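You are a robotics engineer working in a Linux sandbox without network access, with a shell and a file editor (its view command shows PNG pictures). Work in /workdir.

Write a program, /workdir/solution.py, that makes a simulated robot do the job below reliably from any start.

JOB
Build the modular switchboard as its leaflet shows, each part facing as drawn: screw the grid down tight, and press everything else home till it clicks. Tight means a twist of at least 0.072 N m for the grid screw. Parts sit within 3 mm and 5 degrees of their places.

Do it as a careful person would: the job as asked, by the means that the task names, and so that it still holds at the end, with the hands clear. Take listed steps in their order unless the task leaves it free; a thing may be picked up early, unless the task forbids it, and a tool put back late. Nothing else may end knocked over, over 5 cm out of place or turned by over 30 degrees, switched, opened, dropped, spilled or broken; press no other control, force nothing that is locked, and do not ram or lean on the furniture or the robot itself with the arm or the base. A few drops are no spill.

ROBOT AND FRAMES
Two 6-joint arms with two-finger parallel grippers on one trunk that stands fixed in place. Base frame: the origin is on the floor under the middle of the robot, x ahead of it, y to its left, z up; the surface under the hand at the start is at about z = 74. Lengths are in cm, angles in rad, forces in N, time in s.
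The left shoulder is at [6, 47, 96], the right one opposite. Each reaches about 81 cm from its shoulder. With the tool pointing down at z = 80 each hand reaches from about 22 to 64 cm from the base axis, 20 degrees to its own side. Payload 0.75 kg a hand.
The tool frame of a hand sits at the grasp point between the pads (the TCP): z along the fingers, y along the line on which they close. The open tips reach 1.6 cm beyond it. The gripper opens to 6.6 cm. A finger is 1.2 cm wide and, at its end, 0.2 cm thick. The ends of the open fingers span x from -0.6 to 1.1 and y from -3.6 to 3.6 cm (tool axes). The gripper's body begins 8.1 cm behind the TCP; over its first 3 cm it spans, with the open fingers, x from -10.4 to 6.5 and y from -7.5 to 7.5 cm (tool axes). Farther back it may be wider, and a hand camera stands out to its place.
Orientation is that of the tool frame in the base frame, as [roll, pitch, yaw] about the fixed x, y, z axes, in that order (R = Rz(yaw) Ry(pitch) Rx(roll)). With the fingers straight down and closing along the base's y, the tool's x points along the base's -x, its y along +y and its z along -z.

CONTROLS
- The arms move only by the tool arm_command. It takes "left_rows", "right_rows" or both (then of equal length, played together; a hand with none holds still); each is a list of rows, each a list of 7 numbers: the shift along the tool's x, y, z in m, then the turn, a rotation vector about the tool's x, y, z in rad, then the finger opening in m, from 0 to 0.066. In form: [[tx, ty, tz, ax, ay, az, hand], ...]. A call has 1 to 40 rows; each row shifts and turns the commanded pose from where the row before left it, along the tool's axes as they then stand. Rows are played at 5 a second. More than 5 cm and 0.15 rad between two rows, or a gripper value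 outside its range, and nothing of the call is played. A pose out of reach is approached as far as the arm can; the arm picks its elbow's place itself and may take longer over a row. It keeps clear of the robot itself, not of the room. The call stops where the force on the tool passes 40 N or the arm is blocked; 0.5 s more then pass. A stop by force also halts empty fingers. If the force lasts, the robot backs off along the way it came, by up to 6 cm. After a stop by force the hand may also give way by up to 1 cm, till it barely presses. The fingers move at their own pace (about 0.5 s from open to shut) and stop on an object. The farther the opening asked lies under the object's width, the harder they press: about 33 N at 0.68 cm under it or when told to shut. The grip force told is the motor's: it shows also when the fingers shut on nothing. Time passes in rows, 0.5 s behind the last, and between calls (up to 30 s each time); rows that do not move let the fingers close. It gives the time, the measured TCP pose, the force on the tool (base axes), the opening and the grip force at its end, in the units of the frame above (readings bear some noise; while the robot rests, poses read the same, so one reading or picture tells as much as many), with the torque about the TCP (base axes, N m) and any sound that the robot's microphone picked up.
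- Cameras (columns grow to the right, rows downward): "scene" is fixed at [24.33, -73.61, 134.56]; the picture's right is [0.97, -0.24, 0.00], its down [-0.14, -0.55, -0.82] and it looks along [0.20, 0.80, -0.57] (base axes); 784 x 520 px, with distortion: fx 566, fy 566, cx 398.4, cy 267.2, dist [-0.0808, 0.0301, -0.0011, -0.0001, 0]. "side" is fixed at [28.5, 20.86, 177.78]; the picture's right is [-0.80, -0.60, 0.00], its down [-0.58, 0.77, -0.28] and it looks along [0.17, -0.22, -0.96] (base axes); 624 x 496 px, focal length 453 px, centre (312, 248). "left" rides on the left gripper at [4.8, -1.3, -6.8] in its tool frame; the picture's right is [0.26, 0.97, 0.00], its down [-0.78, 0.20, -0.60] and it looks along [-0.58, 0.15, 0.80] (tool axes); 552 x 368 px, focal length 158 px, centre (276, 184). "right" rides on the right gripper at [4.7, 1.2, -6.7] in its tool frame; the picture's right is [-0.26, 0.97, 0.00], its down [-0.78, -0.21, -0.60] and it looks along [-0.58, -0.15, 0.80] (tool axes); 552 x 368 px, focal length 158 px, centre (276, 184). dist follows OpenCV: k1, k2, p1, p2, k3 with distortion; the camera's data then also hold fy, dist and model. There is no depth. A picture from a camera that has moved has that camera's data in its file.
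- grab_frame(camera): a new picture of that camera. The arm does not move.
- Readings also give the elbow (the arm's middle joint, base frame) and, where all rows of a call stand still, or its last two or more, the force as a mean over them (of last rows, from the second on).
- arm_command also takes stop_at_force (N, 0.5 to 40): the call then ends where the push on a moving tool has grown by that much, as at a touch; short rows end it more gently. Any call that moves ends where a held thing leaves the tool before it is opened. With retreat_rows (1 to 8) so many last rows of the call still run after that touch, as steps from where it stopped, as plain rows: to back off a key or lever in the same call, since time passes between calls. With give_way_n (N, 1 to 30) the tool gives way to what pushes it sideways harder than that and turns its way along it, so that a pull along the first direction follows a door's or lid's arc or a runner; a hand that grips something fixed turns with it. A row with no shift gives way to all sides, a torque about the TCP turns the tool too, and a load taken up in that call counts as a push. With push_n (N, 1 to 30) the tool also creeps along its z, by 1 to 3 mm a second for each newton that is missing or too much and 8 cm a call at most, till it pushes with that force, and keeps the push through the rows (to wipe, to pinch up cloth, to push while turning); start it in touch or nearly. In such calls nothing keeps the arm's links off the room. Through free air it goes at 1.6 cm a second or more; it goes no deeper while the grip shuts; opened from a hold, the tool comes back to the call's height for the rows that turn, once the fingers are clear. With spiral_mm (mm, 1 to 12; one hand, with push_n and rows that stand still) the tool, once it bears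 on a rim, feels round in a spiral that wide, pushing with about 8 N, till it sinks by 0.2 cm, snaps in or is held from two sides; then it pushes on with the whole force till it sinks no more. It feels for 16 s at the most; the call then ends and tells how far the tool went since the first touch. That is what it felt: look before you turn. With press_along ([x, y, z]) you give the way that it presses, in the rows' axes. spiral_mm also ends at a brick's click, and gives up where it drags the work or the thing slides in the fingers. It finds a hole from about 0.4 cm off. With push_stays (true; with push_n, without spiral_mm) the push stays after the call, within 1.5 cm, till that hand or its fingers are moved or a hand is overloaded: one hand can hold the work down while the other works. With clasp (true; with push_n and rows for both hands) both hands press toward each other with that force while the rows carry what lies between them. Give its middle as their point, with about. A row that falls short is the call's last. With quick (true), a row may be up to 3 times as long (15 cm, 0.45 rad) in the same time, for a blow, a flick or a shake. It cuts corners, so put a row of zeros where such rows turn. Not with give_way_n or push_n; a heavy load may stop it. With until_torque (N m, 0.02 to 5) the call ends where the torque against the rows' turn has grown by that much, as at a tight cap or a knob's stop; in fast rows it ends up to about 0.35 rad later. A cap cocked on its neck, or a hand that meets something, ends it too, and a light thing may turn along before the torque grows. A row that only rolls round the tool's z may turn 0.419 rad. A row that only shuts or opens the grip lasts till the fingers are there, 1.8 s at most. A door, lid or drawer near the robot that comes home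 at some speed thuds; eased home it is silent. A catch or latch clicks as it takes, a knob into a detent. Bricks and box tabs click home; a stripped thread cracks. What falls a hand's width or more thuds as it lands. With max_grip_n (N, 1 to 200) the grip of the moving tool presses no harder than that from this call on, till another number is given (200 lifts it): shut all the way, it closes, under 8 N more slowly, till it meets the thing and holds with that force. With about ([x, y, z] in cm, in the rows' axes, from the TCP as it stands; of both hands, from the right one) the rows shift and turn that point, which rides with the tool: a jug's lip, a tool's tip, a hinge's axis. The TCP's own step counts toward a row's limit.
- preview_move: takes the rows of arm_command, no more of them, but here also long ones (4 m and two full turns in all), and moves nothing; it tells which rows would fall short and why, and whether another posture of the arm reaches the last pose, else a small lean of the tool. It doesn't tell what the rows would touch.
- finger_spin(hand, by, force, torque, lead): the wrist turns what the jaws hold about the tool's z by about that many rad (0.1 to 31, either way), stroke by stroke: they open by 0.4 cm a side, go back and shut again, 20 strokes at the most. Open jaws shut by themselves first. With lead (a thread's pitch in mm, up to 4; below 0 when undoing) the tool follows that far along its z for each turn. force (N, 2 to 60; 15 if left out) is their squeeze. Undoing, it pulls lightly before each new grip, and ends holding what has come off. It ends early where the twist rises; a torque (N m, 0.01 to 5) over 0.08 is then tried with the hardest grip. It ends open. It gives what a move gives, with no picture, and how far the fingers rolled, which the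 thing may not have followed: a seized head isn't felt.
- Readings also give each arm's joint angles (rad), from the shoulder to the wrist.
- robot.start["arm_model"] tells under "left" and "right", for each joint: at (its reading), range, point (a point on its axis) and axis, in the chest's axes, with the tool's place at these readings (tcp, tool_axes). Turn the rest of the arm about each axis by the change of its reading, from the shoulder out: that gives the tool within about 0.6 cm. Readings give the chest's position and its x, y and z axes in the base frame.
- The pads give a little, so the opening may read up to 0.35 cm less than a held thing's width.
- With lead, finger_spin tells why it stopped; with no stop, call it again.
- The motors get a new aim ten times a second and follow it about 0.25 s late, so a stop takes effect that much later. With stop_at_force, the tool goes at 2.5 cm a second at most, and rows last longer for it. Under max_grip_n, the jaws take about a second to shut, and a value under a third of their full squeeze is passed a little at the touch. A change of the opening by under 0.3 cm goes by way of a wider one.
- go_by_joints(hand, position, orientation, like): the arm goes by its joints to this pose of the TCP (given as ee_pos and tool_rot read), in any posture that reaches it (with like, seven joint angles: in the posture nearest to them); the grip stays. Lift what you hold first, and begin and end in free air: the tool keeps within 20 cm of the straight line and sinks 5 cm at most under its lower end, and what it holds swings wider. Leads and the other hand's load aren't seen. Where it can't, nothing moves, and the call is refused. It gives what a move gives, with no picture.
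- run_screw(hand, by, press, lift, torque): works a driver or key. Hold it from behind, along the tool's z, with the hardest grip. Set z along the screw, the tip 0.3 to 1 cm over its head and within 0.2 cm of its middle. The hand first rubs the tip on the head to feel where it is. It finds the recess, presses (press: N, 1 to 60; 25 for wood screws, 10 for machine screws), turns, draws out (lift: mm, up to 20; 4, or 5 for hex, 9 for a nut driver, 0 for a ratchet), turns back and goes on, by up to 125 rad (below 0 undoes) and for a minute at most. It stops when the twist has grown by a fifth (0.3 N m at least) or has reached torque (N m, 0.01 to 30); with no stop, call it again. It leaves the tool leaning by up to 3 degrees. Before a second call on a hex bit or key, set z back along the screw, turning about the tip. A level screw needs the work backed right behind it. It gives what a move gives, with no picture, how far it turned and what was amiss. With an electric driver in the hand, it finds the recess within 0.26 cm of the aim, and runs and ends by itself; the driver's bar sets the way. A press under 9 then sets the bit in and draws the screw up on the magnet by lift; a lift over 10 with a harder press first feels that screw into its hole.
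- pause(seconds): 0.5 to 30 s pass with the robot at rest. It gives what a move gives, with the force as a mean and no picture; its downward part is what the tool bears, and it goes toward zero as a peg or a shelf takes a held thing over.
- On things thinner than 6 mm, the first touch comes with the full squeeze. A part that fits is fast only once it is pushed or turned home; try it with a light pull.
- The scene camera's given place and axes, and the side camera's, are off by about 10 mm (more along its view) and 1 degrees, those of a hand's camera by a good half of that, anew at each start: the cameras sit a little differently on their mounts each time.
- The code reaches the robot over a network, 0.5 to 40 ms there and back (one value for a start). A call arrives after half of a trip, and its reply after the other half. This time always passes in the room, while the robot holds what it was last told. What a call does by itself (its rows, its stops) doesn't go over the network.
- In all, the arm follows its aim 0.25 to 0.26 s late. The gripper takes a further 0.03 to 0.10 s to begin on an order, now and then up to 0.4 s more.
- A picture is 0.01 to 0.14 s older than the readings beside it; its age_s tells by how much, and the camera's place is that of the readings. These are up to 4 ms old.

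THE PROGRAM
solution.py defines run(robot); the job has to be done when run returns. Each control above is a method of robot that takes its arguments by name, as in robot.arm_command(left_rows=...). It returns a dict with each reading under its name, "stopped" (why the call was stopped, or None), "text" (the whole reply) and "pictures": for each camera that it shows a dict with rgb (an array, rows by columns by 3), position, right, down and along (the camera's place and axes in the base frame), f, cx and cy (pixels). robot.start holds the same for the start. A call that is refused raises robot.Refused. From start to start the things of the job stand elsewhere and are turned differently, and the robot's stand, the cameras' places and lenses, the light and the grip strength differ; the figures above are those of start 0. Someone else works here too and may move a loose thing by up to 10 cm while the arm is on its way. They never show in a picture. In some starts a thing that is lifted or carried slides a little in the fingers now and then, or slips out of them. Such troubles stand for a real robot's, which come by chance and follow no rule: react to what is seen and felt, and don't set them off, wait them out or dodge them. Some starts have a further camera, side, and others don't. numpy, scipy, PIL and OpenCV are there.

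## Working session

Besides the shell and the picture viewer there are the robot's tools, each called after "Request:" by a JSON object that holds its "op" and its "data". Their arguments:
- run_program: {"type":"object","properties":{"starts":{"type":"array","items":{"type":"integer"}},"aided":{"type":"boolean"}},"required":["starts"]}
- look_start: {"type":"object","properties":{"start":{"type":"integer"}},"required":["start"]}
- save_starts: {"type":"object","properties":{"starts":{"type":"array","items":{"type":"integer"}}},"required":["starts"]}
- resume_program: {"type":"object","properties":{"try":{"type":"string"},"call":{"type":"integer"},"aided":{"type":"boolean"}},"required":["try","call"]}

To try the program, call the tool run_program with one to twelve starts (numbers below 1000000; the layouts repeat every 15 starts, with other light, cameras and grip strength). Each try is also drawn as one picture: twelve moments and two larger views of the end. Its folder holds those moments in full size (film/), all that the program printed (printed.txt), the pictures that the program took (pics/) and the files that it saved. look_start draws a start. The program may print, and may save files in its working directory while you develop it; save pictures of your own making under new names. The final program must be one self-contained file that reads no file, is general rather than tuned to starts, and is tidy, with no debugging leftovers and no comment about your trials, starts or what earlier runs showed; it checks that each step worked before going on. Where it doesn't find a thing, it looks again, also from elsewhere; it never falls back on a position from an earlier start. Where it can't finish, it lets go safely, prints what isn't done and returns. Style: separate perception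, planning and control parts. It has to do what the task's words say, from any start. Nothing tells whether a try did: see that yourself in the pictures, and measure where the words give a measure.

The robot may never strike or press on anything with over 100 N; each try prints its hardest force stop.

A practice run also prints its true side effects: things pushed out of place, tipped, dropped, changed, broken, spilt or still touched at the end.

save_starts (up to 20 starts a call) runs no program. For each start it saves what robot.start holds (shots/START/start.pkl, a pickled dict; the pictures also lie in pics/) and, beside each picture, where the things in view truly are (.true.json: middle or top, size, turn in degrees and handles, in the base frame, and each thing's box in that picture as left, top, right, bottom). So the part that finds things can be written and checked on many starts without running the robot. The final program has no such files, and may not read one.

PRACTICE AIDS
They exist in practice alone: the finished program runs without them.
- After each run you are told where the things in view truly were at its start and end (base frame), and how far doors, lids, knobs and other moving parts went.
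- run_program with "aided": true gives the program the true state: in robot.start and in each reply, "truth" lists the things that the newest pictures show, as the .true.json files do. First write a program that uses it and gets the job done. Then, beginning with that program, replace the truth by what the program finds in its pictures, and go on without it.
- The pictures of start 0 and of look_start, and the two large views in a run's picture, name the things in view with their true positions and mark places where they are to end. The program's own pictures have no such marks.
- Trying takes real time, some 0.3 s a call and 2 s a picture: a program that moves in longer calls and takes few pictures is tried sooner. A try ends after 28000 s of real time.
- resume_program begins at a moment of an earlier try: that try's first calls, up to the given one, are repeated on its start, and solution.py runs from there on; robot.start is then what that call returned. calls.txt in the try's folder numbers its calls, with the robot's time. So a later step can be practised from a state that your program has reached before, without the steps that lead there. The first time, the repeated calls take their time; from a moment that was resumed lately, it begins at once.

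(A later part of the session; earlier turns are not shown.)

```bash
cd /workdir && sed -n 400,765p src/c_perception.py
```

```text
            weight = cv2.resize(np.maximum(weight, 0).reshape(rows, columns).astype(np.float32), size)
            total += squares * (weight / (abs(squares) + 60))
            weights += weight
    return total / weights


def top_outline(shape, pose):
    """The main edges of a shape as seen from above: their height, and points and directions as complex numbers."""
    eye = apply(inverse(pose), 6 * shape.radius * Z)
    points, ways = [], []
    for start, end in shape.outline(eye):
        way = pose[:3, :3] @ (end - start)
        count = int(length(way[:2]) / 0.05)
        points += [start + (i + 0.5) / count * (end - start) for i in range(count)]
        ways += [unit(way[:2])] * count
    shown = ~shape.hides(eye, np.array(points))
    points, ways = apply(pose, points)[shown], np.array(ways)[shown]
    height = np.percentile(points[:, 2], 55, method="nearest")
    level = abs(points[:, 2] - height) < 0.3
    return round(height, 2), points[level, :2] @ [1, 1j], ways[level] @ [1, 1j]


def outline_matches(field, points, ways, sector, count):
    """The places (from the field's corner) and the yaws within the sector at which an outline lies best."""
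    radius = abs(points).max()
    stride = 4 if radius > 8 else 1
    cell = stride * CELL
    field = field.reshape(len(field) // stride, stride, -1, stride).mean((1, 3))
    half = int(radius / cell) + 3
    yaws = np.linspace(0, sector, int(sector * radius / (2.5 * cell)) + 1, endpoint=False)
    best, best_yaw = np.full(field.shape, -1.0, np.float32), np.zeros(field.shape)
    for yaw in yaws:
        spots, pattern = points * np.exp(1j * yaw) / cell, np.zeros((2 * half + 1,) * 2, np.complex64)
        np.add.at(pattern, tuple(np.round([spots.real, spots.imag]).astype(int) + half), -ways ** 2 * np.exp(2j * yaw))
        match = sum(cv2.filter2D(np.ascontiguousarray(of(field)), -1, np.ascontiguousarray(of(pattern)),
                                 borderType=cv2.BORDER_CONSTANT) for of in (np.real, np.imag)) / len(points)
        best, best_yaw = np.maximum(best, match), np.where(match > best, yaw, best_yaw)
    peaks = np.argwhere((best == cv2.dilate(best, np.ones((13, 13)))) & (best > 0.2 / stride ** 0.5))
    peaks = peaks[np.argsort(-best[tuple(peaks.T)])[:count]]
    return [(peak * cell + (cell - CELL) / 2, best_yaw[tuple(peak)]) for peak in peaks]


def nearest_pictures(pictures, thing, count):
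    points = apply(thing.pose, thing.shape.surface())
    worth = np.array([p.shows(points).mean() / length(p.eye - points.mean(0)) ** 2 for p in pictures])
    return [pictures[i] for i in np.argsort(-worth)[:count] if worth[i] > max(0.25 * worth.max(), 3e-4)]


def examine(pictures, kind, pose, others, habit=0.0):
    """Fits a part of this kind near the pose and turns it the right way round. Gives it with a mark of about 1.

    The habit is by how much another way round must look better than the given one.
    """
    pictures = nearest_pictures(pictures, Thing(kind.shape, pose), 6)
    turns = kind.turns(kind.outlines)[:kind.outlines // kind.symmetry]
    if min(colour_miss(pictures, Part(kind, pose @ t), others) for t in turns) > 0.66:
        return 0.0, None
    tilt = 0.01 if tilt_of(pose) < 0.05 else 0.1
    scale = pictures[0].focal / length(pictures[0].eye - pose[:3, 3])
    reaches = [reach for reach in (9, 6, 4) if reach < scale * (0.3 + 0.04 * kind.shape.radius)] + [3, 2]
    covariance = spread(0.3, 0.3, 0.03 + 2 * tilt, tilt, tilt, 0.1)
    fits = [locate(pictures, Thing(kind.shape, pose @ shift(z=along)), covariance, reaches, others)
            for along in ((0, 0.8, -0.8, 1.6) if kind is DRIVER else (0,))]
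    pose = max(fits, key=lambda fit: fit.share).pose
    unhidden = sum(len(edge_points(picture, Thing(kind.shape, pose), [])[0]) for picture in pictures)
    marked = []
    for t in turns:
        fit = locate(pictures, Thing(kind.shape, pose @ t), covariance / 4, [2], others)
        part = Part(kind, fit.pose)
        part.evidence = FACING_SIGNS[kind](pictures, part, others) if kind in FACING_SIGNS and tilt_of(pose) < 0.5 else 0.0
        marked.append((fit.found / max(fit.sought + 3, 0.75 * unhidden) + 0.25 - colour_miss(pictures, part, others), part))
    return max(marked, key=lambda entry: entry[0] + 0.1 * entry[1].evidence + habit * (entry is marked[0]))


def recognise(pictures, part, others):
    """Looks for a known part within a few millimetres of its pose. Gives a mark, and the part as it is seen."""
    best = 0.0, None
    for x, y in ((0, 0), (0, 0.5), (0, -0.5), (0.5, 0), (-0.5, 0)):
        mark, seen = examine(pictures, part.kind, shift(x, y) @ part.pose, others, habit=0.1)
        if mark > best[0] + 0.04:
            best = mark, seen
        if best[0] > 0.95:
            break
    return best


def overlap(part, others):
    core = apply(part.pose, (part.shape.surface() + part.shape.surface().mean(0)) / 2)
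    return any(other.distance(core).min() < 0 or part.distance(apply(other.pose, other.shape.centres)).min() < 0
               for other in others)


def can_rest(part, things):
    """Whether something bears the part, and nothing else takes up its room."""
    footprint = apply(part.pose, part.shape.surface())
    footprint[:, 2] = footprint[:, 2].min()
    return min(thing.distance(footprint).min() for thing in things) < 0.3 and not overlap(part, things)


def find_parts(pictures, kinds, areas, things, tipped=False):
    """Finds parts of these kinds, each at most as often as it is listed, that rest on the areas (low, high, z)."""
    found, fields = [], {}
    for _, group in itertools.groupby(sorted(kinds, key=lambda k: -k.shape.radius), lambda k: k.shape.radius > 2.5):
        wanted, marked, known = list(group), [], [*things, *found]
        for kind, area in itertools.product(dict.fromkeys(wanted), range(len(areas))):
            low, high, z = np.subtract(areas[area][0], 4), np.add(areas[area][1], 4), areas[area][2]
            rest, outlines = (lying_poses(kind)[0], 1) if tipped or kind is DRIVER else (shift(), kind.outlines)
            height, points, ways = top_outline(kind.shape, rest)
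            if (area, height) not in fields:
                fields[area, height] = edge_field(pictures, low, high, z + height, known)
            count = int(np.clip(np.prod(high - low) / 60, 4, 14))
            for place, yaw in outline_matches(fields[area, height], points, ways, 2 * np.pi / outlines, count):
                if (place > 3).all() and (place < high - low - 3).all():
                    marked.append(examine(pictures, kind, shift(*low + place, z) @ turn(yaw * Z) @ rest, known))
        for mark, part in sorted(marked, key=lambda entry: -entry[0]):
            if mark > 0.4: part.mark = mark  #dbg
            if mark > SURE and part.kind in wanted and can_rest(part, [*things, *found]):
                wanted.remove(part.kind)
                found.append(part)
    return found


def ground_under(points, things):
    """The points, set down from high above onto the things."""
    sky, low = 1e5 * Z, points * [1, 1, 0] + TABLE_Z * Z
    fractions = np.minimum(np.min([thing.meets(sky, low) for thing in things], 0), 1)
    return sky + fractions[:, None] * (low - sky)


def rested(kind, pose, things):
    """The pose, set level on what bears it if it is nearly so."""
    for rest in (shift(), *lying_poses(kind)[:1]):
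        if abs(tilt_of(pose) - tilt_of(rest)) < 0.4 / kind.shape.radius:
            hinge = unit(np.cross(Z, pose[:3, 2])) * (tilt_of(rest) - tilt_of(pose))
            level = nudged(pose @ shift(*kind.shape.middle), np.r_[0, 0, 0, hinge]) @ shift(*-kind.shape.middle)
            feet = apply(level, kind.shape.edges[:, 0])
            gap = (feet - ground_under(feet, things))[:, 2].min()
            if abs(gap) < 0.4 and not kind.plate:
                return shift(z=-gap) @ level
    return pose


def strange_edges(picture, things, width):
    """The edges that none of the things explains, widened to so many pixels, as cosines and sines of twice their angle."""
    slopes = cv2.Scharr(picture.rgb, -1, 0, 1, scale=1 / 32) - 1j * cv2.Scharr(picture.rgb, -1, 1, 0, scale=1 / 32)
    squares = np.einsum("ijk,ijk->ij", slopes, slopes)
    strange = np.ones(squares.shape, np.float32)
    for thing in things:
        points = edge_points(picture, thing, [other for other in things if other is not thing], 2.0)[0]
        strange[tuple(np.round(picture.project(points)).astype(int).T[::-1])] = 0
    squares *= cv2.erode(strange, np.ones((5, 5))) / (abs(squares) + 60)
    wide = cv2.dilate(np.dstack([squares.real, squares.imag, -squares.real, -squares.imag]), np.ones((width, width)))
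    return cv2.GaussianBlur(wide[..., :2] - wide[..., 2:], (0, 0), width / 3)


def evidence_in_space(pictures, points, cell, colours, things):
    """For each point, how much the pictures speak for an edge through it along each of the WAYS, and for each colour."""
    forms, matches, weights = np.zeros((len(points), 3, 3)), np.zeros((len(points), len(colours))), 0.3
    for picture in pictures:
        weight = picture.shows(points) * np.minimum(15 / length(points - picture.eye), 1) ** 2
        weight[weight > 0] *= ~picture.blocked(points[weight > 0], things, -cell / 2)
        seen, weights = np.flatnonzero(weight), weights + weight
        pixels = picture.project(points[seen])
        width = 2 * int(0.7 * cell * picture.focal / length(points.mean(0) - picture.eye)) + 1
        edges = strange_edges(picture, things, max(width, 3))[tuple(np.round(pixels).astype(int).T[::-1])] @ [1, -1j]
        slants = (pixels - picture.middle) @ [1, 1j] / picture.focal
        images = picture.camera[:3, :2] @ [1, 1j] - slants[:, None] * picture.camera[:3, 2]
        edges *= weight[seen] / (1 + abs(slants) ** 2 / 2)
        forms[seen] += (edges[:, None, None] * images[:, None] * images[..., None]).real
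        errors = ((picture.tones(points[seen]) - picture.mat_tone)[:, None] - colours[:, :3] + [0.4, 0, 0])
        matches[seen] += weight[seen, None] * 3 / (3 + length(errors / (colours[:, 3:] + [0.3, 0.07, 0.02])) ** 2)
    edges = forms.reshape(-1, 9) @ (WAYS[:, None] * WAYS[..., None]).reshape(-1, 9).T
    return np.float32(np.c_[edges, matches].T / weights)


def tumbles(kind, step):
    """All turns of a part that differ in outline, about a step apart; a plate does not turn over."""
    count = round(np.pi / 2 / step)
    for tilt in np.linspace(0, np.pi, 2 * count + 1)[:count // 2 + 2 if kind.plate else None]:
        spins = max(4 * round(count * np.sin(tilt)) // kind.outlines * (kind.outlines < ROUND), 1)
        for spin, yaw in itertools.product(kind.turns(spins * kind.outlines)[:spins], kind.turns(4 * count)):
            yield yaw @ turn(tilt * X) @ spin


def guess_fallen(pictures, kind, around, reach, things):
    """Poses, the likeliest first, in which a part may have fallen onto the things within reach of a point."""
    shape, spots = kind.shape, np.array(kind.patches)
    radius = length(shape.high - shape.middle)
    cell = 0.22 * np.sqrt(radius)
    rim, half = int(radius / cell) + 2, int(reach / cell)
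    across = cell * np.arange(-half - rim, half + rim + 1)
    heights = np.arange(TABLE_Z - cell, FACE + min(2 * radius, 7), cell)
    points = lattice(around[0] + across, around[1] + across, heights)
    strides = np.array([len(across) * len(heights), len(heights), 1])
    colours, hues = np.unique(spots[:, 6:], axis=0, return_inverse=True)
    evidence = evidence_in_space(pictures, points, cell, colours, things).ravel()
    ground = np.repeat(np.float32(ground_under(points[::len(heights)], things)[:, 2] - heights[0]), len(heights))
    columns = lattice(*[np.arange(rim, rim + 2 * half + 1)] * 2, [0]).astype(int) @ strides
    guesses = []
    for rotation in tumbles(kind, min(2.4 * cell / radius, 0.4)):
        pose = rotation @ shift(*-shape.middle)
        eyes = apply(inverse(pose), ring(3 * radius, 5 * radius))
        edges = shape.outline(eyes.mean(0))
        ends = np.cumsum(length(edges[:, 1] - edges[:, 0]))
        index, fractions = np.divmod(np.interp(np.arange(0.5, 80) / 80 * ends[-1], np.r_[0, ends], range(len(ends) + 1)), 1)
        starts, stops = edges[index.astype(int)].transpose(1, 0, 2)
        samples = starts + fractions[:, None] * (stops - starts)
        shown = sum(~shape.hides(eye, samples) for eye in eyes) ** 2
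        facing = np.maximum(spots[:, 3:6] @ pose[2, :3] + 0.4, 0)
        weights = np.r_[shown / shown.sum(), 0.7 * facing / facing.sum()].astype(np.float32)
        layers = np.r_[abs((stops - starts) @ pose[:3, :3].T @ WAYS.T).argmax(1), len(WAYS) + hues.ravel()]
        offsets = layers * len(points) + np.round(apply(pose, np.r_[samples, spots[:, :3]]) / cell).astype(int) @ strides
        feet = apply(pose, samples[::2])
        rises = (ground[np.round(0.8 * feet[:, :2] / cell).astype(int) @ strides[:2, None] + columns] - feet[:, 2:]).max(0)
        places = columns + np.round(rises / cell).astype(int)
        scores = weights[weights > 0] @ evidence.take(offsets[weights > 0, None] + places, mode="clip")
        best = scores.argmax()
        guesses.append((scores[best], shift(*points[columns[best]] + rises[best] * Z) @ pose))
    return sorted(guesses, key=lambda guess: -guess[0])


def find_fallen(pictures, kind, around, reach, things):
    """Looks for a part that lies anyhow within reach of a point. Gives the best mark, and the part as it is seen."""
    tried, marked = [], [(0.0, None)]
    for _, pose in guess_fallen(pictures, kind, around, reach, things):
        corners, guess = apply(pose, kind.shape.corners()), Thing(kind.shape, pose)
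        nearest = nearest_pictures(pictures, guess, 4)
        if nearest and all(length(corners - other).mean() > 0.6 * np.sqrt(kind.shape.radius) for other in tried):
            tried.append(corners)
            fit = locate(nearest, guess, spread(0.4, 0.4, 0.4, 0.15, 0.15, 0.15), (7, 5, 4, 3), things)
            if fit.share > 0.45 and can_rest(Thing(kind.shape, fit.pose), things):
                marked.append(examine(pictures, kind, rested(kind, fit.pose, things), things))
            if len(tried) == 25 or marked[-1][0] > 0.95:
                break
    find_fallen.marked = marked  #dbg
    return max(marked, key=lambda entry: entry[0])


def specks(picture, points, window):
    """How much the picture, at a lattice of points, stands out from the ground within a window of them."""
    rgb = picture.colours(picture.project(points))
    change = np.log((rgb + 8) / (cv2.medianBlur(np.uint8(rgb), window) + 8.0)) @ TONES
    return np.float32(np.clip(length(change * [1, 1.5, 1.5]) - 0.08, 0, 0.5) * picture.shows(points))


def match_screw(pictures, point, things):
    """Fits a screw's silhouette to the specks near a point. Gives a mark of about 1, and the screw as it is seen."""
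    cell, offsets, views = 0.08, lattice(*[np.linspace(-0.8, 0.8, 17)] * 3), []
    for picture in pictures:
        if picture.shows(point[None])[0] and not picture.blocked(point[None], things)[0]:
            across = unit(np.cross(point - picture.eye, X))
            axes = np.array([across, unit(np.cross(point - picture.eye, across))])
            patch = specks(picture, point + cell * lattice(*[range(-40, 41)] * 2).reshape(81, 81, 2) @ axes, 27)
            views.append((axes, patch, tuple(np.round(offsets @ axes.T / cell + 20).astype(int).T)))
    if len(views) < 2:
        return 0.0, None
    drums = [np.array(circle(r, z - h) + circle(r, z + h))[:, 0] for _, _, z, r, _, h, _ in SCREW.shape.solids]
    marked = []
    for rotation in tumbles(SCREW, 0.17):
        pose, marks = rotation @ shift(*-SCREW.shape.middle), 0
        for axes, patch, places in views:
            figure = np.zeros((41, 41), np.float32)
            for rims in drums:
                cv2.fillConvexPoly(figure, cv2.convexHull(np.int32(apply(pose, rims) @ axes[::-1].T / cell + 20.5)), 1)
            match = cv2.matchTemplate(patch, cv2.GaussianBlur(figure, (0, 0), 1.3), cv2.TM_CCOEFF_NORMED)
            marks = marks + (0.3 * match + 0.7 * cv2.dilate(match, np.ones((5, 5))))[places] / len(views)
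        marked.append((marks.max(), shift(*point + offsets[marks.argmax()]) @ pose))
    mark, pose = max(marked, key=lambda entry: entry[0])
    return mark, Part(SCREW, rested(SCREW, pose, things))


def find_screws(pictures, around, reach, things):
    """Looks for screws that lie anyhow within reach of a point. Gives the likeliest ones, each after its mark."""
    axis = np.arange(-reach - 2, reach + 2, 0.2)
    points = ground_under(lattice(around[0] + axis, around[1] + axis, [0]), things) + 0.35 * Z
    total, weights = 0, 0.3
    for picture in pictures:
        weight = picture.shows(points) * ~picture.blocked(points, things) * (15 / length(points - picture.eye)) ** 2
        total, weights = total + weight * specks(picture, points.reshape(len(axis), -1, 3), 11).ravel(), weights + weight
    total = (total / weights).reshape(len(axis), -1)
    alone = cv2.GaussianBlur(total, (0, 0), 2) - 2 * cv2.GaussianBlur(total, (0, 0), 6)
    peaks = np.flatnonzero(alone == cv2.dilate(alone, np.ones((11, 11))))
    peaks = peaks[abs(points[peaks, :2] - around[:2]).max(1) < reach]
    peaks = peaks[np.argsort(-alone.ravel()[peaks])[:6]]
    find_screws.peaks = points[peaks], alone.ravel()[peaks]  #dbg
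    return sorted((match_screw(pictures, point, things) for point in points[peaks]), key=lambda entry: -entry[0])


def locate_held(picture, shape, holds):
    """Fits the pose, in the tool's frame, of the part between the fingers.

    It is near one of the given holds, unless it has slid or swung. Gives the fit and the hold to expect from now on.
    """
    tool, tiny = picture.tool, shape.high[0] < 0.5
    axes = np.kron(np.eye(2), tool[:3, :3]) @ lever(holds[0][:3, 3] - PAD)

    def fitted(hold, play, reaches):
        covariance = axes @ spread(play, 0.04, play, 0.07 if tiny else 0.02, 0.3 * play, 0.02) @ axes.T
        fit = locate([picture], Thing(shape, tool @ hold), covariance, reaches)
        return replace(fit, pose=inverse(tool) @ fit.pose)

    def moved(xs, zs, pitches):
        return [fitted(shift(*PAD + [x, 0, z]) @ turn(pitch * Y) @ shift(*-PAD) @ hold, 0.16, reaches)
                for x, z, pitch in lattice(xs, zs, pitches)]

    def merit(fit):
        odds = 0.25 * abs(difference(fit.pose, hold)[4]) - (fit is still) * (0.08 if tiny else 0.025)
        return fit.contrast / max(fit.sought, still.sought, 1) - odds

    reaches = (6, 4, 3, 2) if shape.radius > 3 else (3, 2)
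    sways = [shift(*PAD) @ turn(angle * X) @ shift(*-PAD) for angle in ((0, -0.1, 0.1) if tiny else (0,))]
    still, hold = max(((fitted(sway @ hold, 0.08, reaches), hold) for hold in holds for sway in sways),
                      key=lambda pair: pair[0].score)
    best = max([still, *moved(np.linspace(-0.6, 0.6, 5), [0, 0.3] if tiny else [-0.3, 0, 0.3, 0.6], [0])], key=merit)
    if best.share < (0.55 if tiny else 0.85):
        best = max([best, *moved([-0.4, 0, 0.4], [0, 0.4], np.array([-2, -1, 1, 2]) * min(0.2, 0.8 / shape.radius))], key=merit)
    return best, (hold if best is still and shape.radius < 3 else best.pose)


def trace_blade(picture, background, pose, reach):
    """Where the screwdriver's blade shows against an earlier picture without it, within reach of its given pose.

    Gives its tip and a point on its shaft, both on the plane through the given axis that faces the camera.
    """
    cell, axis = 0.03, pose[:3, 2]
    across = unit(np.cross(axis, picture.eye - pose[:3, 3]))
    lateral, axial = np.arange(-reach - 1, reach + 1, cell), np.arange(-reach - 1, 8, cell)
    points = pose[:3, 3] + axial[:, None, None] * axis + lateral[:, None] * across
    behind = picture.eye + unit(points - picture.eye) * length(pose[:3, 3] - picture.eye)
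    shown = picture.shows(points) & background.shows(behind)
    change = np.log((picture.colours(picture.project(points)) + 15) / (background.colours(background.project(behind)) + 15))
    change = np.clip(length(change - np.median(change[shown], 0)) - 0.1, 0, 1.2) * shown
    ridge = cv2.filter2D(np.minimum(change, 0.4), -1, np.repeat([[-1, 0, 1, 1, 0, -1]], [7, 3, 7, 8, 3, 7], 1) / 14)
    rows, columns = np.flatnonzero(axial > 0.5)[::3], np.flatnonzero(abs(lateral) < reach)
    slopes = np.linspace(-0.06, 0.06, 25)[:, None] - lateral[columns] / HANDLE
    lines = np.clip(columns[:, None] + np.round(slopes[..., None] * axial / cell).astype(int), 5, len(lateral) - 6)
    scores = ridge[rows, lines[..., rows]].mean(-1)
    line = lines[np.unravel_index(scores.argmax(), scores.shape)]
    band = np.take_along_axis(change, np.clip(line[:, None] + np.arange(-20, 21), 0, len(lateral) - 1), 1)
    heights, widths = np.meshgrid(np.arange(-25, 26) * cell, abs(np.arange(-15, 16)) * cell, indexing="ij")
    point = np.float32(widths < np.minimum(0.25, 0.07 + 0.5 * heights)) * (heights > 0)
    match = cv2.matchTemplate(np.float32(band), point, cv2.TM_CCOEFF_NORMED)[axial[25:-25] < reach]
    row, column = np.add(np.unravel_index(match.argmax(), match.shape), (25, -5))
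    trace_blade.seen = change, match.max(), scores.max(), row, line  #dbg
    if match.max() < 0.6:
        return None
    return points[row, line[row] + column], points[-1, line[-1]]


def locate_driver(sights, pose, reach):
    """The screwdriver's pose from pictures with their backgrounds; None unless each of them shows its blade."""
    about_handle = lever(-HANDLE * pose[:3, 2])
    covariance = about_handle @ spread(0.4, 0.4, 0.4 * reach, 0.03 * reach, 0.03 * reach, 1e-3) @ about_handle.T
    stiffness, pull = np.linalg.inv(covariance), np.zeros(6)
    for picture, background in sights:
        seen = trace_blade(picture, background, pose, reach)
        if seen is None:
            return None
        for point, height in zip(seen, (0, 8)):
            ray, offset = point - picture.eye, height * pose[:3, 2]
            across = unit(np.cross(pose[:3, 2], ray))
            for normal in (across / 0.06,) if height else (across / 0.02, unit(np.cross(across, ray)) / 0.04):
                slope = normal @ lever(offset)[:3]
                stiffness += np.outer(slope, slope)
                pull += slope * (normal @ (point - pose[:3, 3] - offset))
    return nudged(pose, np.linalg.solve(stiffness, pull))
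```

```bash
cd /workdir && cat src/d_planning.py | sed -n 150,438p; cat dev/sum.sh; cat dev/l.sh; cat dev/t26.py
```

```text
    exposed = [thing for thing in things if isinstance(thing, Part) and thing.exposed]
    room = np.min([clearance(body, poses, [thing for thing in things if thing not in exposed]) for poses in descent], 0)
    costs = np.where(room > -0.1, (np.maximum(0.6 - room, 0) / 0.33) ** 2, np.inf)
    for part in exposed:
        near = np.flatnonzero(np.isfinite(costs) & (length(tools[:, :3, 3] - part.pose[:3, 3]) < 20))
        if len(near):
            poses = descent[:3, near]
            rim = (apply(part.pose, part.shape.edges[:, 0]) - poses[..., None, :3, 3]) @ poses[..., :3, :3]
            room = np.minimum([clearance(body, at, [part]) for at in poses], finger_distance(rim, opening).min(-1)).min(0)
            wanted = 1.4 if part.pose[0, 3] < MAT_X[0] + 2 else 0.85
            costs[near] += np.where(room > 0, (np.maximum(wanted - room, 0) / 0.3) ** 2, np.inf)
    return costs


def grasp_costs(arm, tools, openings, things):
    """What it costs to have the hand at each of the tool poses, with the fingers that far open."""
    costs = posture_cost(arm, tools)
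    for opening in set(openings):
        chosen = (costs < 30) & (openings == opening)
        costs[chosen] += crowding_cost(arm, tools[chosen], opening, things)
    return np.where((costs < 30) & (openings < WIDEST), costs, np.inf)


def askew(tools, widths, skew, lean, gap):
    """The grasps skewed about the upright through their pads and leant sideways, and the openings that they need."""
    turned, sideways = tools.copy(), unit(np.cross(tools[:, :3, 1], Z))
    turned[:, :3, :3] = Rotation.from_rotvec(skew * Z + lean * sideways).as_matrix() @ tools[:, :3, :3]
    turned[:, :3, 3] += (tools[:, :3, :3] - turned[:, :3, :3]) @ PAD
    return turned, (widths + 2.3 * abs(np.sin(skew))) / np.cos(skew) + 0.5 * abs(lean) + gap


@dataclass
class Carry:
    """One way to take a part and to put it somewhere else."""
    cost: float = np.inf
    arm: object = None
    take: np.ndarray = None  # the tool in the part's frame as the fingers close
    opening: float = 0.0
    held: np.ndarray = None  # the part in the tool's frame once they have closed
    width: float = 0.0
    goal: np.ndarray = None
    final: bool = True  # whether the goal is the part's seat, and not a place to change the grasp
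    then: object = None  # the carry that is to follow

    def ends(self, pose):
        """The tool's poses wherever it takes or leaves a part that starts from this pose."""
        return [pose @ self.take, self.goal @ inverse(self.held), *(self.then.ends(self.goal) if self.then else ())]


def cheapest(carries):
    return min(carries, key=lambda carry: carry.cost, default=Carry())


def plan_takes(arms, kind, pose, things, manners=(SQUARE,)):
    """For each arm its best grasps of a part: their numbers, and for each the cost, the tool's pose and the opening."""
    tools, widths, drawbacks = grasps(kind)
    takes, openings = map(np.array, zip(*(askew(pose @ tools, widths, *manner) for manner in manners)))
    options = []
    for arm in arms:
        costs = np.array([grasp_costs(arm, *each, things) for each in zip(takes, openings)])
        costs += SKEW_COST * length(np.subtract(manners, manners[0]))[:, None] + drawbacks
        usable = np.argsort(costs.min(0))[:min(np.isfinite(costs.min(0)).sum(), 150)]
        best = costs.argmin(0)[usable], usable
        options += [(arm, usable, costs[best], takes[best], openings[best])] if len(usable) else []
    return options


def plan_direct(arms, kind, pose, goals, things, gap=FINGER_GAP, options=None):
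    """The best way to move a part to one of the goals in a single grasp, which opens by the gap there."""
    tools, widths, _ = grasps(kind)
    options, carries = plan_takes(arms, kind, pose, things) if options is None else options, []
    for (arm, usable, costs, takes, openings), goal in itertools.product(options, goals):
        total = costs + 1.5 * grasp_costs(arm, goal @ tools[usable], widths[usable] + gap, things)
        i, grasp = total.argmin(), usable[total.argmin()]
        carries.append(Carry(total[i], arm, inverse(pose) @ takes[i], openings[i], inverse(tools[grasp]), widths[grasp], goal))
    return cheapest(carries)


def free_places(kind, rests, things):
    """Poses on the mat, in these ways of resting, where the part has room all round; for a plate, the empty racks."""
    if kind.plate:
        places = np.array([shift(*place) @ t for place in RACK_PLACES for t in kind.turns(2)])
        return places[clearance((kind.shape.surface() * 0.9, 0), shift(z=0.3) @ places, things) > 0.1]
    spots = [shift(*spot) for spot in lattice(np.arange(-10.6, 18, 1.5), np.arange(-38, 38, 1.5), [0])]
    yaws = kind.turns(1 if kind.symmetry == ROUND and len(rests) == 1 else 12)
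    places = (np.array(spots)[:, None] @ np.array([yaw @ rest for yaw in yaws for rest in rests])).reshape(-1, 4, 4)
    corners = kind.shape.corners() @ np.swapaxes(places[:, :3, :3], 1, 2) + places[:, None, :3, 3]
    places = places[((corners[..., 0] > MAT_X[0]) & (abs(corners[..., 1]) < MAT_Y[1])).all(1)]
    places = np.random.default_rng(0).permutation(places)[:12_000]
    others = [thing for thing in things if thing.shape is not BENCH]
    for points, rise in ((kind.shape.corners(), 0), (kind.shape.surface(), 0), (kind.shape.surface(), 1.5)):
        places = places[clearance((points, 0), shift(z=rise) @ places, others) > 1.0]
    return places


def plan_relay(arms, part, places, things, goals=(), manners=(SQUARE,)):
    """A carry to one of the places; where goals are given, to one from which a second carry leads to them."""
    tools, options = grasps(part.kind)[0], plan_takes(arms, part.kind, part.pose, things, manners)

    def ease(ends):
        costs = np.full(len(places), np.inf)
        for arm, usable, there, *_ in ends:
            place, grasp = np.nonzero(places[:, 2, :3] @ tools[usable, :3, 2].T < -np.cos(STEEPEST))
            np.minimum.at(costs, place, there[grasp] + posture_cost(arm, places[place] @ tools[usable[grasp]]))
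        return costs

    def toppling(poses):
        return (part.kind is SCREW) * (6 + np.maximum(MAT_X[0] + 5 - poses[..., 0, 3], 0))

    rough = ease(options) + toppling(places)
    if goals:
        seating = [(0, 0, SEAT_GAP)]
        rough += ease(sum((plan_takes(arms, part.kind, goal, things, seating) for goal in goals[:2]), []))
    best, tried = Carry(), 0
    while rough.min(initial=np.inf) < best.cost - 1 and tried < (10 if best.arm else 60):
        place, tried = places[rough.argmin()], tried + 1
        rough += 1.5 * (length(places[:, :3, 3] - place[:3, 3]) < 2) * (places[:, :3, 0] @ place[:3, 0] > 0.8)
        first = plan_direct(arms, part.kind, part.pose, [place], things, options=options)
        first.cost += toppling(place)
        if goals:
            first.then = plan_direct(arms, part.kind, place, goals, things, SEAT_GAP)
            first.cost += first.then.cost
        best = cheapest([best, first])
    return replace(best, cost=best.cost + RELAY_COST, final=False)


def plan_towards(arms, parts, seat_pose, things):
    """Of these like parts the one that is the easiest to bring to the seat, and its next carry."""
    kind = parts[0].kind
    goals = [seat_pose @ t for t in kind.turns(kind.symmetry)]

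    def direct(part, around):
        facing_shows = tilt_of(part.pose) < 0.5 or kind.symmetry == kind.outlines
        return plan_direct(arms, kind, part.pose, goals, around, SEAT_GAP) if facing_shows else Carry()

    def relay(part, around):
        return plan_relay(arms, part, free_places(kind, [shift()], around), around, goals)

    def fetch(part, around):
        """Stands up what has fallen, and brings nearer what no hand can take squarely."""
        if tilt_of(part.pose) > 0.1 or np.isinf(plan_direct(arms, kind, part.pose, [part.pose], around).cost):
            return plan_relay(arms, part, free_places(kind, [shift()], around), around, manners=AWKWARD)
        return Carry()

    def roll_over(part, around):
        """Lays what has fallen on its side, at a place where another grasp can stand it up."""
        if tilt_of(part.pose) > 0.6 and not kind.plate:
            sides = [rest @ t for rest in lying_poses(kind) if tilt_of(rest) < 2 for t in kind.turns(2)]
            upright = [shift(-4, 0, 10) @ t for t in kind.turns(4)]
            return plan_relay(arms, part, free_places(kind, sides, around), around, upright, AWKWARD)
        return Carry()

    best = parts[0], Carry()
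    ways = (0, direct), (RELAY_COST + 4, relay), (99, fetch), (99, roll_over)
    for (good_enough, way), part in itertools.product(ways, parts):
        if best[1].cost > good_enough:
            carry = way(part, [thing for thing in things if thing is not part])
            best = min(best, (part, carry), key=lambda plan: plan[1].cost)
    return best


def plan_carry(arms, parts, seat_pose, things, loose):
    """The next part to take, and its carry: one of these like parts, or a loose one that is in the hand's way."""
    best = plan_towards(arms, parts, seat_pose, things)
    if best[1].cost < CRAMPED:
        return best
    movable = [other for other in loose if other not in parts and other.exposed]
    part, carry = plan_towards(arms, parts, seat_pose, [thing for thing in things if thing not in movable])
    if carry.cost + CRAMPED < best[1].cost + RELAY_COST:
        ends = np.array(carry.ends(part.pose))
        kept_free = [Thing(Shape(solids=block(9, 5, -12, 2, -2)), end) for end in ends]
        nuisance = {other: crowding_cost(carry.arm, ends, carry.opening, [other]).max()
                    + 99 * (clearance((part.shape.surface(), 0), carry.goal, [other]) < 1) for other in movable}
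        for other in sorted((other for other in movable if nuisance[other] > 2), key=nuisance.get, reverse=True):
            around = [thing for thing in things if thing is not other]
            aside = plan_relay(arms, other, free_places(other.kind, [shift()], around + kept_free), around)
            if aside.cost + 4 < best[1].cost:
                return other, aside
    if np.isinf(best[1].cost):
        raise Failure(f"no hand can take the {part.kind.name} where it lies")
    return best


def plan_set_down(arm, things):
    """A free place near the hand where it can stand or lay down what it holds."""
    kind = arm.load.kind
    lying = [rest @ t for rest in lying_poses(kind) for t in kind.turns(kind.outlines)]
    for rests in ([shift()], lying):
        places = free_places(kind, rests, things)
        tools = places @ inverse(arm.load.pose)
        costs = posture_cost(arm, tools) + 0.05 * length(tools[:, :3, 3] - arm.tool[:3, 3])
        near = np.argsort(costs)[:200]
        costs = costs[near] + crowding_cost(arm, tools[near], arm.width + FINGER_GAP, things)
        if np.isfinite(costs).any():
            return places[near[costs.argmin()]]
    raise Failure(f"there is no place to put the {kind.name} down")


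def plan_press(arms, part, point, things):
    """The arm, the opening and the tool's pose with which the fingertips touch the part on both sides of the point."""
    tools, widths, _ = grasps(part.kind)
    tools, openings = part.pose @ tools, (0.78 if part.kind is FAN else 0.5) * widths
    lowest = FINGERTIP - np.clip(5 * tools[:, 2, :1], -0.48, 0.48) * X
    tools[:, :3, 3] = point - (tools[:, :3, :3] @ lowest[..., None])[..., 0]
    costs = np.array([grasp_costs(arm, shift(z=0.2) @ tools, openings, things) for arm in arms])
    if np.isinf(costs.min()):
        raise Failure(f"no hand can press on the {part.kind.name}")
    arm, best = np.unravel_index(costs.argmin(), costs.shape)
    return arms[arm], openings[best], tools[best]


def plan_turning(arms, point):
    """The arm that can best spin its upright tool over the point, and the tool's pose at the start of a stroke."""
    options = []
    for arm in arms:
        tool = within_reach(arm, shift(*point) @ FINGERS_DOWN @ shift(z=-FINGERTIP[2]))
        tool = shift(*point - apply(tool, FINGERTIP * Z)) @ tool
        tool = tool @ turn(-arm.linkage.sense * arm.calibration.joints(tool)[5] * Z)
        options.append((strain(arm, tool) + 100 * tilt_of(tool @ FINGERS_DOWN), arm, tool @ turn(-STROKE / 2 * Z)))
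    cost, arm, tool = min(options, key=lambda option: option[0])
    if np.isinf(cost):
        raise Failure("no hand can stand upright over the screw")
    return arm, tool


def handle_holds(stations, pitches, depths):
    """Poses of the screwdriver across the fingers, with its tip on the camera's side and pitched forward."""
    return [shift(*FINGERTIP - depth * Z) @ turn(-(90 + pitch) * DEG * Y) @ shift(z=-station)
            for station, pitch, depth in lattice(stations, pitches, depths)]


WORKING_HOLDS = handle_holds([HANDLE], [0, 5], [1.25, 1.1, 0.95, 0.8])
FAR_HOLDS = handle_holds([HANDLE, HANDLE + 2], [0, 10, 20, 25, 30, 35], [1.05, 0.85, 0.7, 0.55])


def plan_handling(arm, pose, holds, things):
    """The best of these holds for a screwdriver that lies at the pose. The goal is that pose, spun to suit the hand."""
    spun, width, carries = pose @ np.array(DRIVER.turns(120)), 2 * DRIVER.shape.high[0], []
    for hold in holds:
        tools, fingertip = spun @ inverse(hold), apply(inverse(hold), FINGERTIP)
        costs = strain(arm, tools) + 10 * (1 + tools[:, 2, 2]) - 16 * length(fingertip[:2]) + abs(fingertip[2] - HANDLE)
        usable = np.flatnonzero((costs < 20) & (tools[:, 2, 2] < -0.6))
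        if len(usable):
            costs = costs[usable] + crowding_cost(arm, tools[usable], width + FINGER_GAP, things)
            carries.append(Carry(costs.min(), arm, inverse(hold), width + FINGER_GAP, hold, width, spun[usable[costs.argmin()]]))
    return cheapest(carries)


def plan_laying(arm, places, things):
    """The first of these places at which the hand can let go of the screwdriver, just above it if need be."""
    for place, rise in itertools.product(places, (0.1, 0.35, 0.6)):
        carry = plan_handling(arm, shift(z=rise) @ place, [arm.load.pose], things)
        if np.isfinite(carry.cost):
            return carry.goal
    raise Failure("there is no place to put the screwdriver down")


def driving_pose(arm, hold, tip, heading):
    """The tool's pose that has the screwdriver upright on its tip, swung by the heading out of the arm's plane."""
    outward, fingers = tip - apply(arm.calibration.base, arm.linkage.shoulder), hold[2, :3]
    yaw = np.arctan2(outward[1], outward[0]) - np.arctan2(fingers[1], fingers[0]) + heading
    return shift(*tip) @ turn(yaw * Z) @ inverse(hold)


def driving_room(arm, head):
    """The room that the screwdriver and the hand take up while they work over a screw's head."""
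    hand = Shape(solids=span((-24, 3.5), (-5.8, 5.8), (-32, -3)) + span((0, 6.6), (-3, 3), (-10, -6)))
    return [Thing(Shape(solids=drum(0.5, 0, 10) + drum(2, 10, 35)), shift(*head)),
            *(Thing(hand, driving_pose(arm, arm.load.pose, head, heading)) for heading in SWING[::7])]


def plan_watching(arm, picture, point, things):
    """The two tool poses from which the camera that took the picture best tells where a blade stands over the point."""
    tools, blade = np.empty((0, 4, 4)), point + np.array([*ring(0.7, 0), *ring(1.5, 3), *ring(1, 6.5)])
    for distance, glance in lattice([12, 14, 16, 19, 22, 26], [0, -0.4, 0.4, -0.7, 0.7]):
        if len(tools) < 600:
            more = viewpoints(arm, point + 2.5 * Z, distance, things, glance)
            cameras = more @ arm.calibration.mount
            shown = picture.shows(apply(picture.camera, (blade - cameras[:, None, :3, 3]) @ cameras[:, :3, :3])).all(1)
            steep = unit(cameras[:, :3, 3] - point)[:, 2] > 0.4
            tools = np.concatenate([tools, more[shown & steep & (arm.calibration.joints(more)[:, 4] > 0.5)]])
    rays = (tools @ arm.calibration.mount)[:, :3, 3] - point
    blur = length(rays) / np.sqrt(length(unit(rays)[:, :2]))
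    joints = arm.calibration.joints(tools)
    costs = np.hypot(blur[:, None], blur) / (length(np.cross(unit(rays)[:, None], unit(rays))) + 1e-6)
    costs *= 1 + 0.06 * length(joints[:, None] - joints)
    if costs.min(initial=np.inf) > 200:
        raise Failure("the other hand cannot watch the screw")
    return [tools[i] for i in np.unravel_index(costs.argmin(), costs.shape)]
r=${1:-$(ls /workdir/runs | tail -1 | cut -c1-3)}
for d in /workdir/runs/${r}_*; do echo "== $(basename $d) $(grep SEAT $d/say.txt | awk '{printf "%s@%d ",$3,$NF}')"; grep -E "${2:-FAILURE|END|Error|heard: [^s]|left the|REFUSED|blocked}" $d/say.txt | cut -c1-${3:-170}; done
# sh dev/l.sh RUN from to [width]
awk -F'[][]' -v a=$2 -v b=$3 '$2>=a && $2<=b' /workdir/runs/$1/say.txt | grep -v " look " | sed 's/ \[[^]]*\] y[-0-9.]* t[0-9.]* hold/ hold/' | cut -c1-${4:-170}
from dev.D import *
import os
sel=sys.argv[1:];C=pickle.load(open('/tmp/poses.pkl','rb')) if os.path.exists('/tmp/poses.pkl') else {}
for tag,kind,at,P,things,c,J in drops():
    if c is None or c[2]<-5 or sel and tag not in sel and kind.name.split()[-1] not in sel: continue
    th=J.scenery();mid=(kind.shape.low+kind.shape.high)/2;note=''
    if tag not in C:
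        m,part=find_fallen(P,kind,c,1,th)
        if kind is SCREW:
            F=J.spot(P,[SCREW],c)+J.spot(P,[SCREW]*3,c,True);note=[(round(p.mark,2),round(length(apply(p.pose,mid)-c),1)) for p in F],round(m,2),part and round(length(apply(part.pose,mid)-c),1)
            part=next((p for p in F if length(apply(p.pose,mid)-c)<.4),part)
        C[tag]=part and part.pose;pickle.dump(C,open('/tmp/poses.pkl','wb'))
    if C[tag] is None: print(tag,'none',note);continue
    part=Part(kind,C[tag]);J.loose=[p for p in J.loose]+[part];seat=next(s for s in J.seats if s.kind is kind);t=time.time();out=[]
    if kind in MODULES+[SCREW,KNOB] and not J.grid: seat=replace(seat,pose=shift(z=.3)@seat.pose)
    for k in range(5):
        try: p,carry=plan_carry(J.arms,[part],shift(z=seat.release)@seat.pose,J.things(),J.loose)
        except Failure as f: out.append('FAIL');break
        out.append(f"{'' if p is part else 'other:'}{carry.cost:.0f}>t{tilt_of(carry.goal)/DEG:.0f}");p.pose=carry.goal
        if carry.final: break
    if len(out)>1 or note or out==['FAIL'] or tilt_of(C[tag])>.1: print(tag,kind.name.split()[-1],np.round(c,1),f't{tilt_of(C[tag])/DEG:.0f}',*out,f'{time.time()-t:.0f}s',note,flush=True)
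```

```bash
cd /workdir && grep -n "BOX_TOP *=\|GRID_TOP\|LEDGE_TOP *=\|SCREW_FOOT\|STROKE\|^SCREW\|LIKELY\|SURE" src/[a-d]_*.py | head -30; sed -n '/^def screw/,/^$/p;/^def leaflet/,/^    return/p;/^class Seat/,/^$/p' src/b_models.py; sed -n '/^def search_pattern/,/^    return/p' src/d_planning.py; sh dev/l.sh 060_start57 0 9999 150 | grep -v "stroke\|align" | head -70
```

```text
src/b_models.py:126:BOX_X, BOX_Y, BOX_TOP = 8.0, 11.25, 5.0
src/b_models.py:128:LEDGE_Y, LEDGE_TOP = 7.64, 4.1
src/b_models.py:314:SCREW = Kind("grid screw",
src/b_models.py:318:SCREW_LYING = shift(y=0.9, z=0.2) @ turn(80.6 * DEG * X)
src/b_models.py:385:GRID_TOP, MODULE_FOOT, SCREW_FOOT = 4.6, 2.4, 3.2
src/b_models.py:391:    both(lambda s: block(2.25, 6.735, GRID_TOP, FACE, s * ROW_X)))
src/b_models.py:399:            *(Seat(SCREW, shift(0, y, SCREW_FOOT), GRID_TOP - SCREW_FOOT, 0.45, 0) for y in (-SCREW_Y, SCREW_Y)),
src/b_models.py:400:            *(Seat(kind, shift(x, y, MODULE_FOOT), GRID_TOP - MODULE_FOOT, 0.15, 7) for kind, x, y, _ in slots()),
src/c_perception.py:380:SURE, LIKELY = 0.7, 0.42  # the marks from which on a part counts as seen: anywhere, and where it was before
src/c_perception.py:516:            if mark > SURE and part.kind in wanted and can_rest(part, [*things, *found]):
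src/d_planning.py:16:STROKE = 5.2  # how far the wrist turns a screw in one go
src/d_planning.py:368:        options.append((strain(arm, tool) + 100 * tilt_of(tool @ FINGERS_DOWN), arm, tool @ turn(-STROKE / 2 * Z)))
class Seat:
    """The place of one part in the switchboard."""
    kind: Kind
    pose: np.ndarray
    entry: float  # how high over its seat the part meets the rim that guides it
    release: float  # how high over its seat the fingers may let it go
    force: float  # what it takes to make it click, in N; zero where nothing clicks
    part: Part = None
    turned: float = 0.0  # how far the fingers have spun a screw
    done: bool = False

def leaflet():
    """The seats in the order of the leaflet's steps."""
    return [Seat(BLUE_BAR, shift(BAR_X, 0, FLOOR), 0.8, 0.1, 10),
def search_pattern(near):
    """Points to look at, each with the camera's distance: three rounds over the bench, outwards from a point."""
    views = []
    for distance, offset in ((17, 0), (14, 4), (21, -3)):
        targets = lattice(np.array([-10, 2, 13]) + offset / 2, np.arange(-36, 37, 9) + offset)
        for x, y in [near[:2]] * 3 + sorted(targets, key=lambda target: length(target - near[:2])):
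            views.append((np.array([x, y, BOX_TOP if abs(x) < BOX_X and abs(y) < BOX_Y else 2]), distance))
    return views
[0] SEAT 4 fit the grid screw call 0 t 373.3
[0] PLAN grid screw [ 6.92 -21.92 -0.01] y-0.0 t0.0 right 3.63 True tool [ 7.01 -21.87 2.87] y30.0 t12.0 [0.05 -8.92 6.53] y60.0 t12.0
[5] confirm grid screw 0.92 <-1 -6 -0|-0.1 -0.1 -0.0> 0.0
[8] confirm grid screw 0.92 <-2 -1 -1|0.0 -0.1 0.0> 0.0
[10] at <-0 -3 -4|-0.1 -0.1 -0.1> [5. 2.9 -3.8]
[13] held 32 45 <-4 18 -2|-5.9 -0.2 -0.0> w 0.78
[33] lower 0.8 <2 -8 89|-0.3 -0.0 0.1> [-1.6 -2.4 3.9]
[34] lower 0.3 <15 24 85|0.4 -0.3 0.0> [2.4 2.1 8.3]
[44] lower 0.9 <9 14 136|0.5 -0.2 -0.1> [0.9 0.2 6.8]
[60] lower 0.8 <-3 5 94|0.1 0.1 0.2> [-0.3 0.6 1.9]
[61] lower 0.3 <1 3 52|-0.0 0.1 0.1> [1. 2.1 10. ]
[137] ! w 0.0 stopped in row 14 (left hand): the held thing left the tool
[149] proud 0.0 [0.05 -0.19 0.28]
[157] slack 0.78 [(179.0, 79.3)]
[159] SEAT 5 fit the grid screw call 159 t 569.9
[159] PLAN grid screw [-1.66 -40.52 -0.01] y-0.0 t0.0 right 14.53 [-4.6 -15.5 0. ] y0.0 t0.0 tool [-1.57 -40.48 2.87] y30.0 t12.0 [-4.52 -15.45 2.88] 
[164] confirm grid screw 0.76 <7 11 -0|0.0 -0.1 -0.0> 0.0
[167] confirm grid screw 0.94 <-2 2 -1|-0.0 -0.1 -0.0> 0.0
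[169] at <17 10 6|0.1 -0.1 0.3> [-1.8 -2.7 1.1]
[172] held 35 45 <-0 -1 1|0.3 -0.1 -0.0> w 0.78
[179] set down <6 2 -2|-0.1 -0.2 -0.0> [-2.7 -4.1 0.8]
[181] PLAN grid screw [-4.6 -15.5 0. ] y0.0 t0.0 left 3.13 True tool [-4.55 -15.58 2.88] y-60.0 t12.0 [0. 9.1 6.53] y90.0 t12.0
[186] confirm grid screw 0.72 <6 1 -0|-0.0 -0.0 0.0> 0.0
[189] confirm grid screw 0.77 <-2 11 -0|0.1 -0.0 0.0> 0.0
[191] at <6 -13 6|-0.0 -0.1 -0.1> [-5.2 7.5 1.9]
[194] held 36 45 <-3 1 2|-0.7 -0.2 -0.0> w 0.78
[209] lower 0.8 <6 2 118|0.2 -0.1 -0.3> [-0.1 -1.1 13.6]
[218] lower 0.9 <6 -7 118|-0.0 -0.2 -0.2> [0.4 -1.8 11.5]
[232] lower 0.8 <7 2 90|-0.0 -0.2 -0.1> [0.2 -0.4 5.5]
[233] lower 0.3 <18 -17 80|-0.2 -0.6 -0.3> [-0.2 -0.3 14.4]
[237] lower 0.3 <10 -21 76|-0.2 -0.4 -0.4> [-3.3 -0.5 12.8]
[241] lower 0.3 <-2 -22 75|-0.1 -0.2 -0.2> [-1.8 0. 9. ]
[245] lower 0.3 <7 -17 75|-0.4 -0.5 -0.3> [-1.2 0.3 9.8]
[249] lower 0.3 <3 -16 69|-0.1 -0.4 -0.1> [-0.5 -0.5 9.4]
[253] lower 0.3 <3 -17 65|-0.2 -0.2 -0.1> [-1.8 0.5 7.2]
[316] FAILURE the fingers miss the screw's head
[349] FAILURE the fingers miss the screw's head
[382] FAILURE the fingers miss the screw's head
[415] FAILURE the fingers miss the screw's head
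[448] FAILURE the fingers miss the screw's head
[479] FAILURE the fingers miss the screw's head
[512] FAILURE the fingers miss the screw's head
[545] FAILURE the fingers miss the screw's head
[549] END clock 991.4 real 510.18 cpu 41.01 MB 146
```

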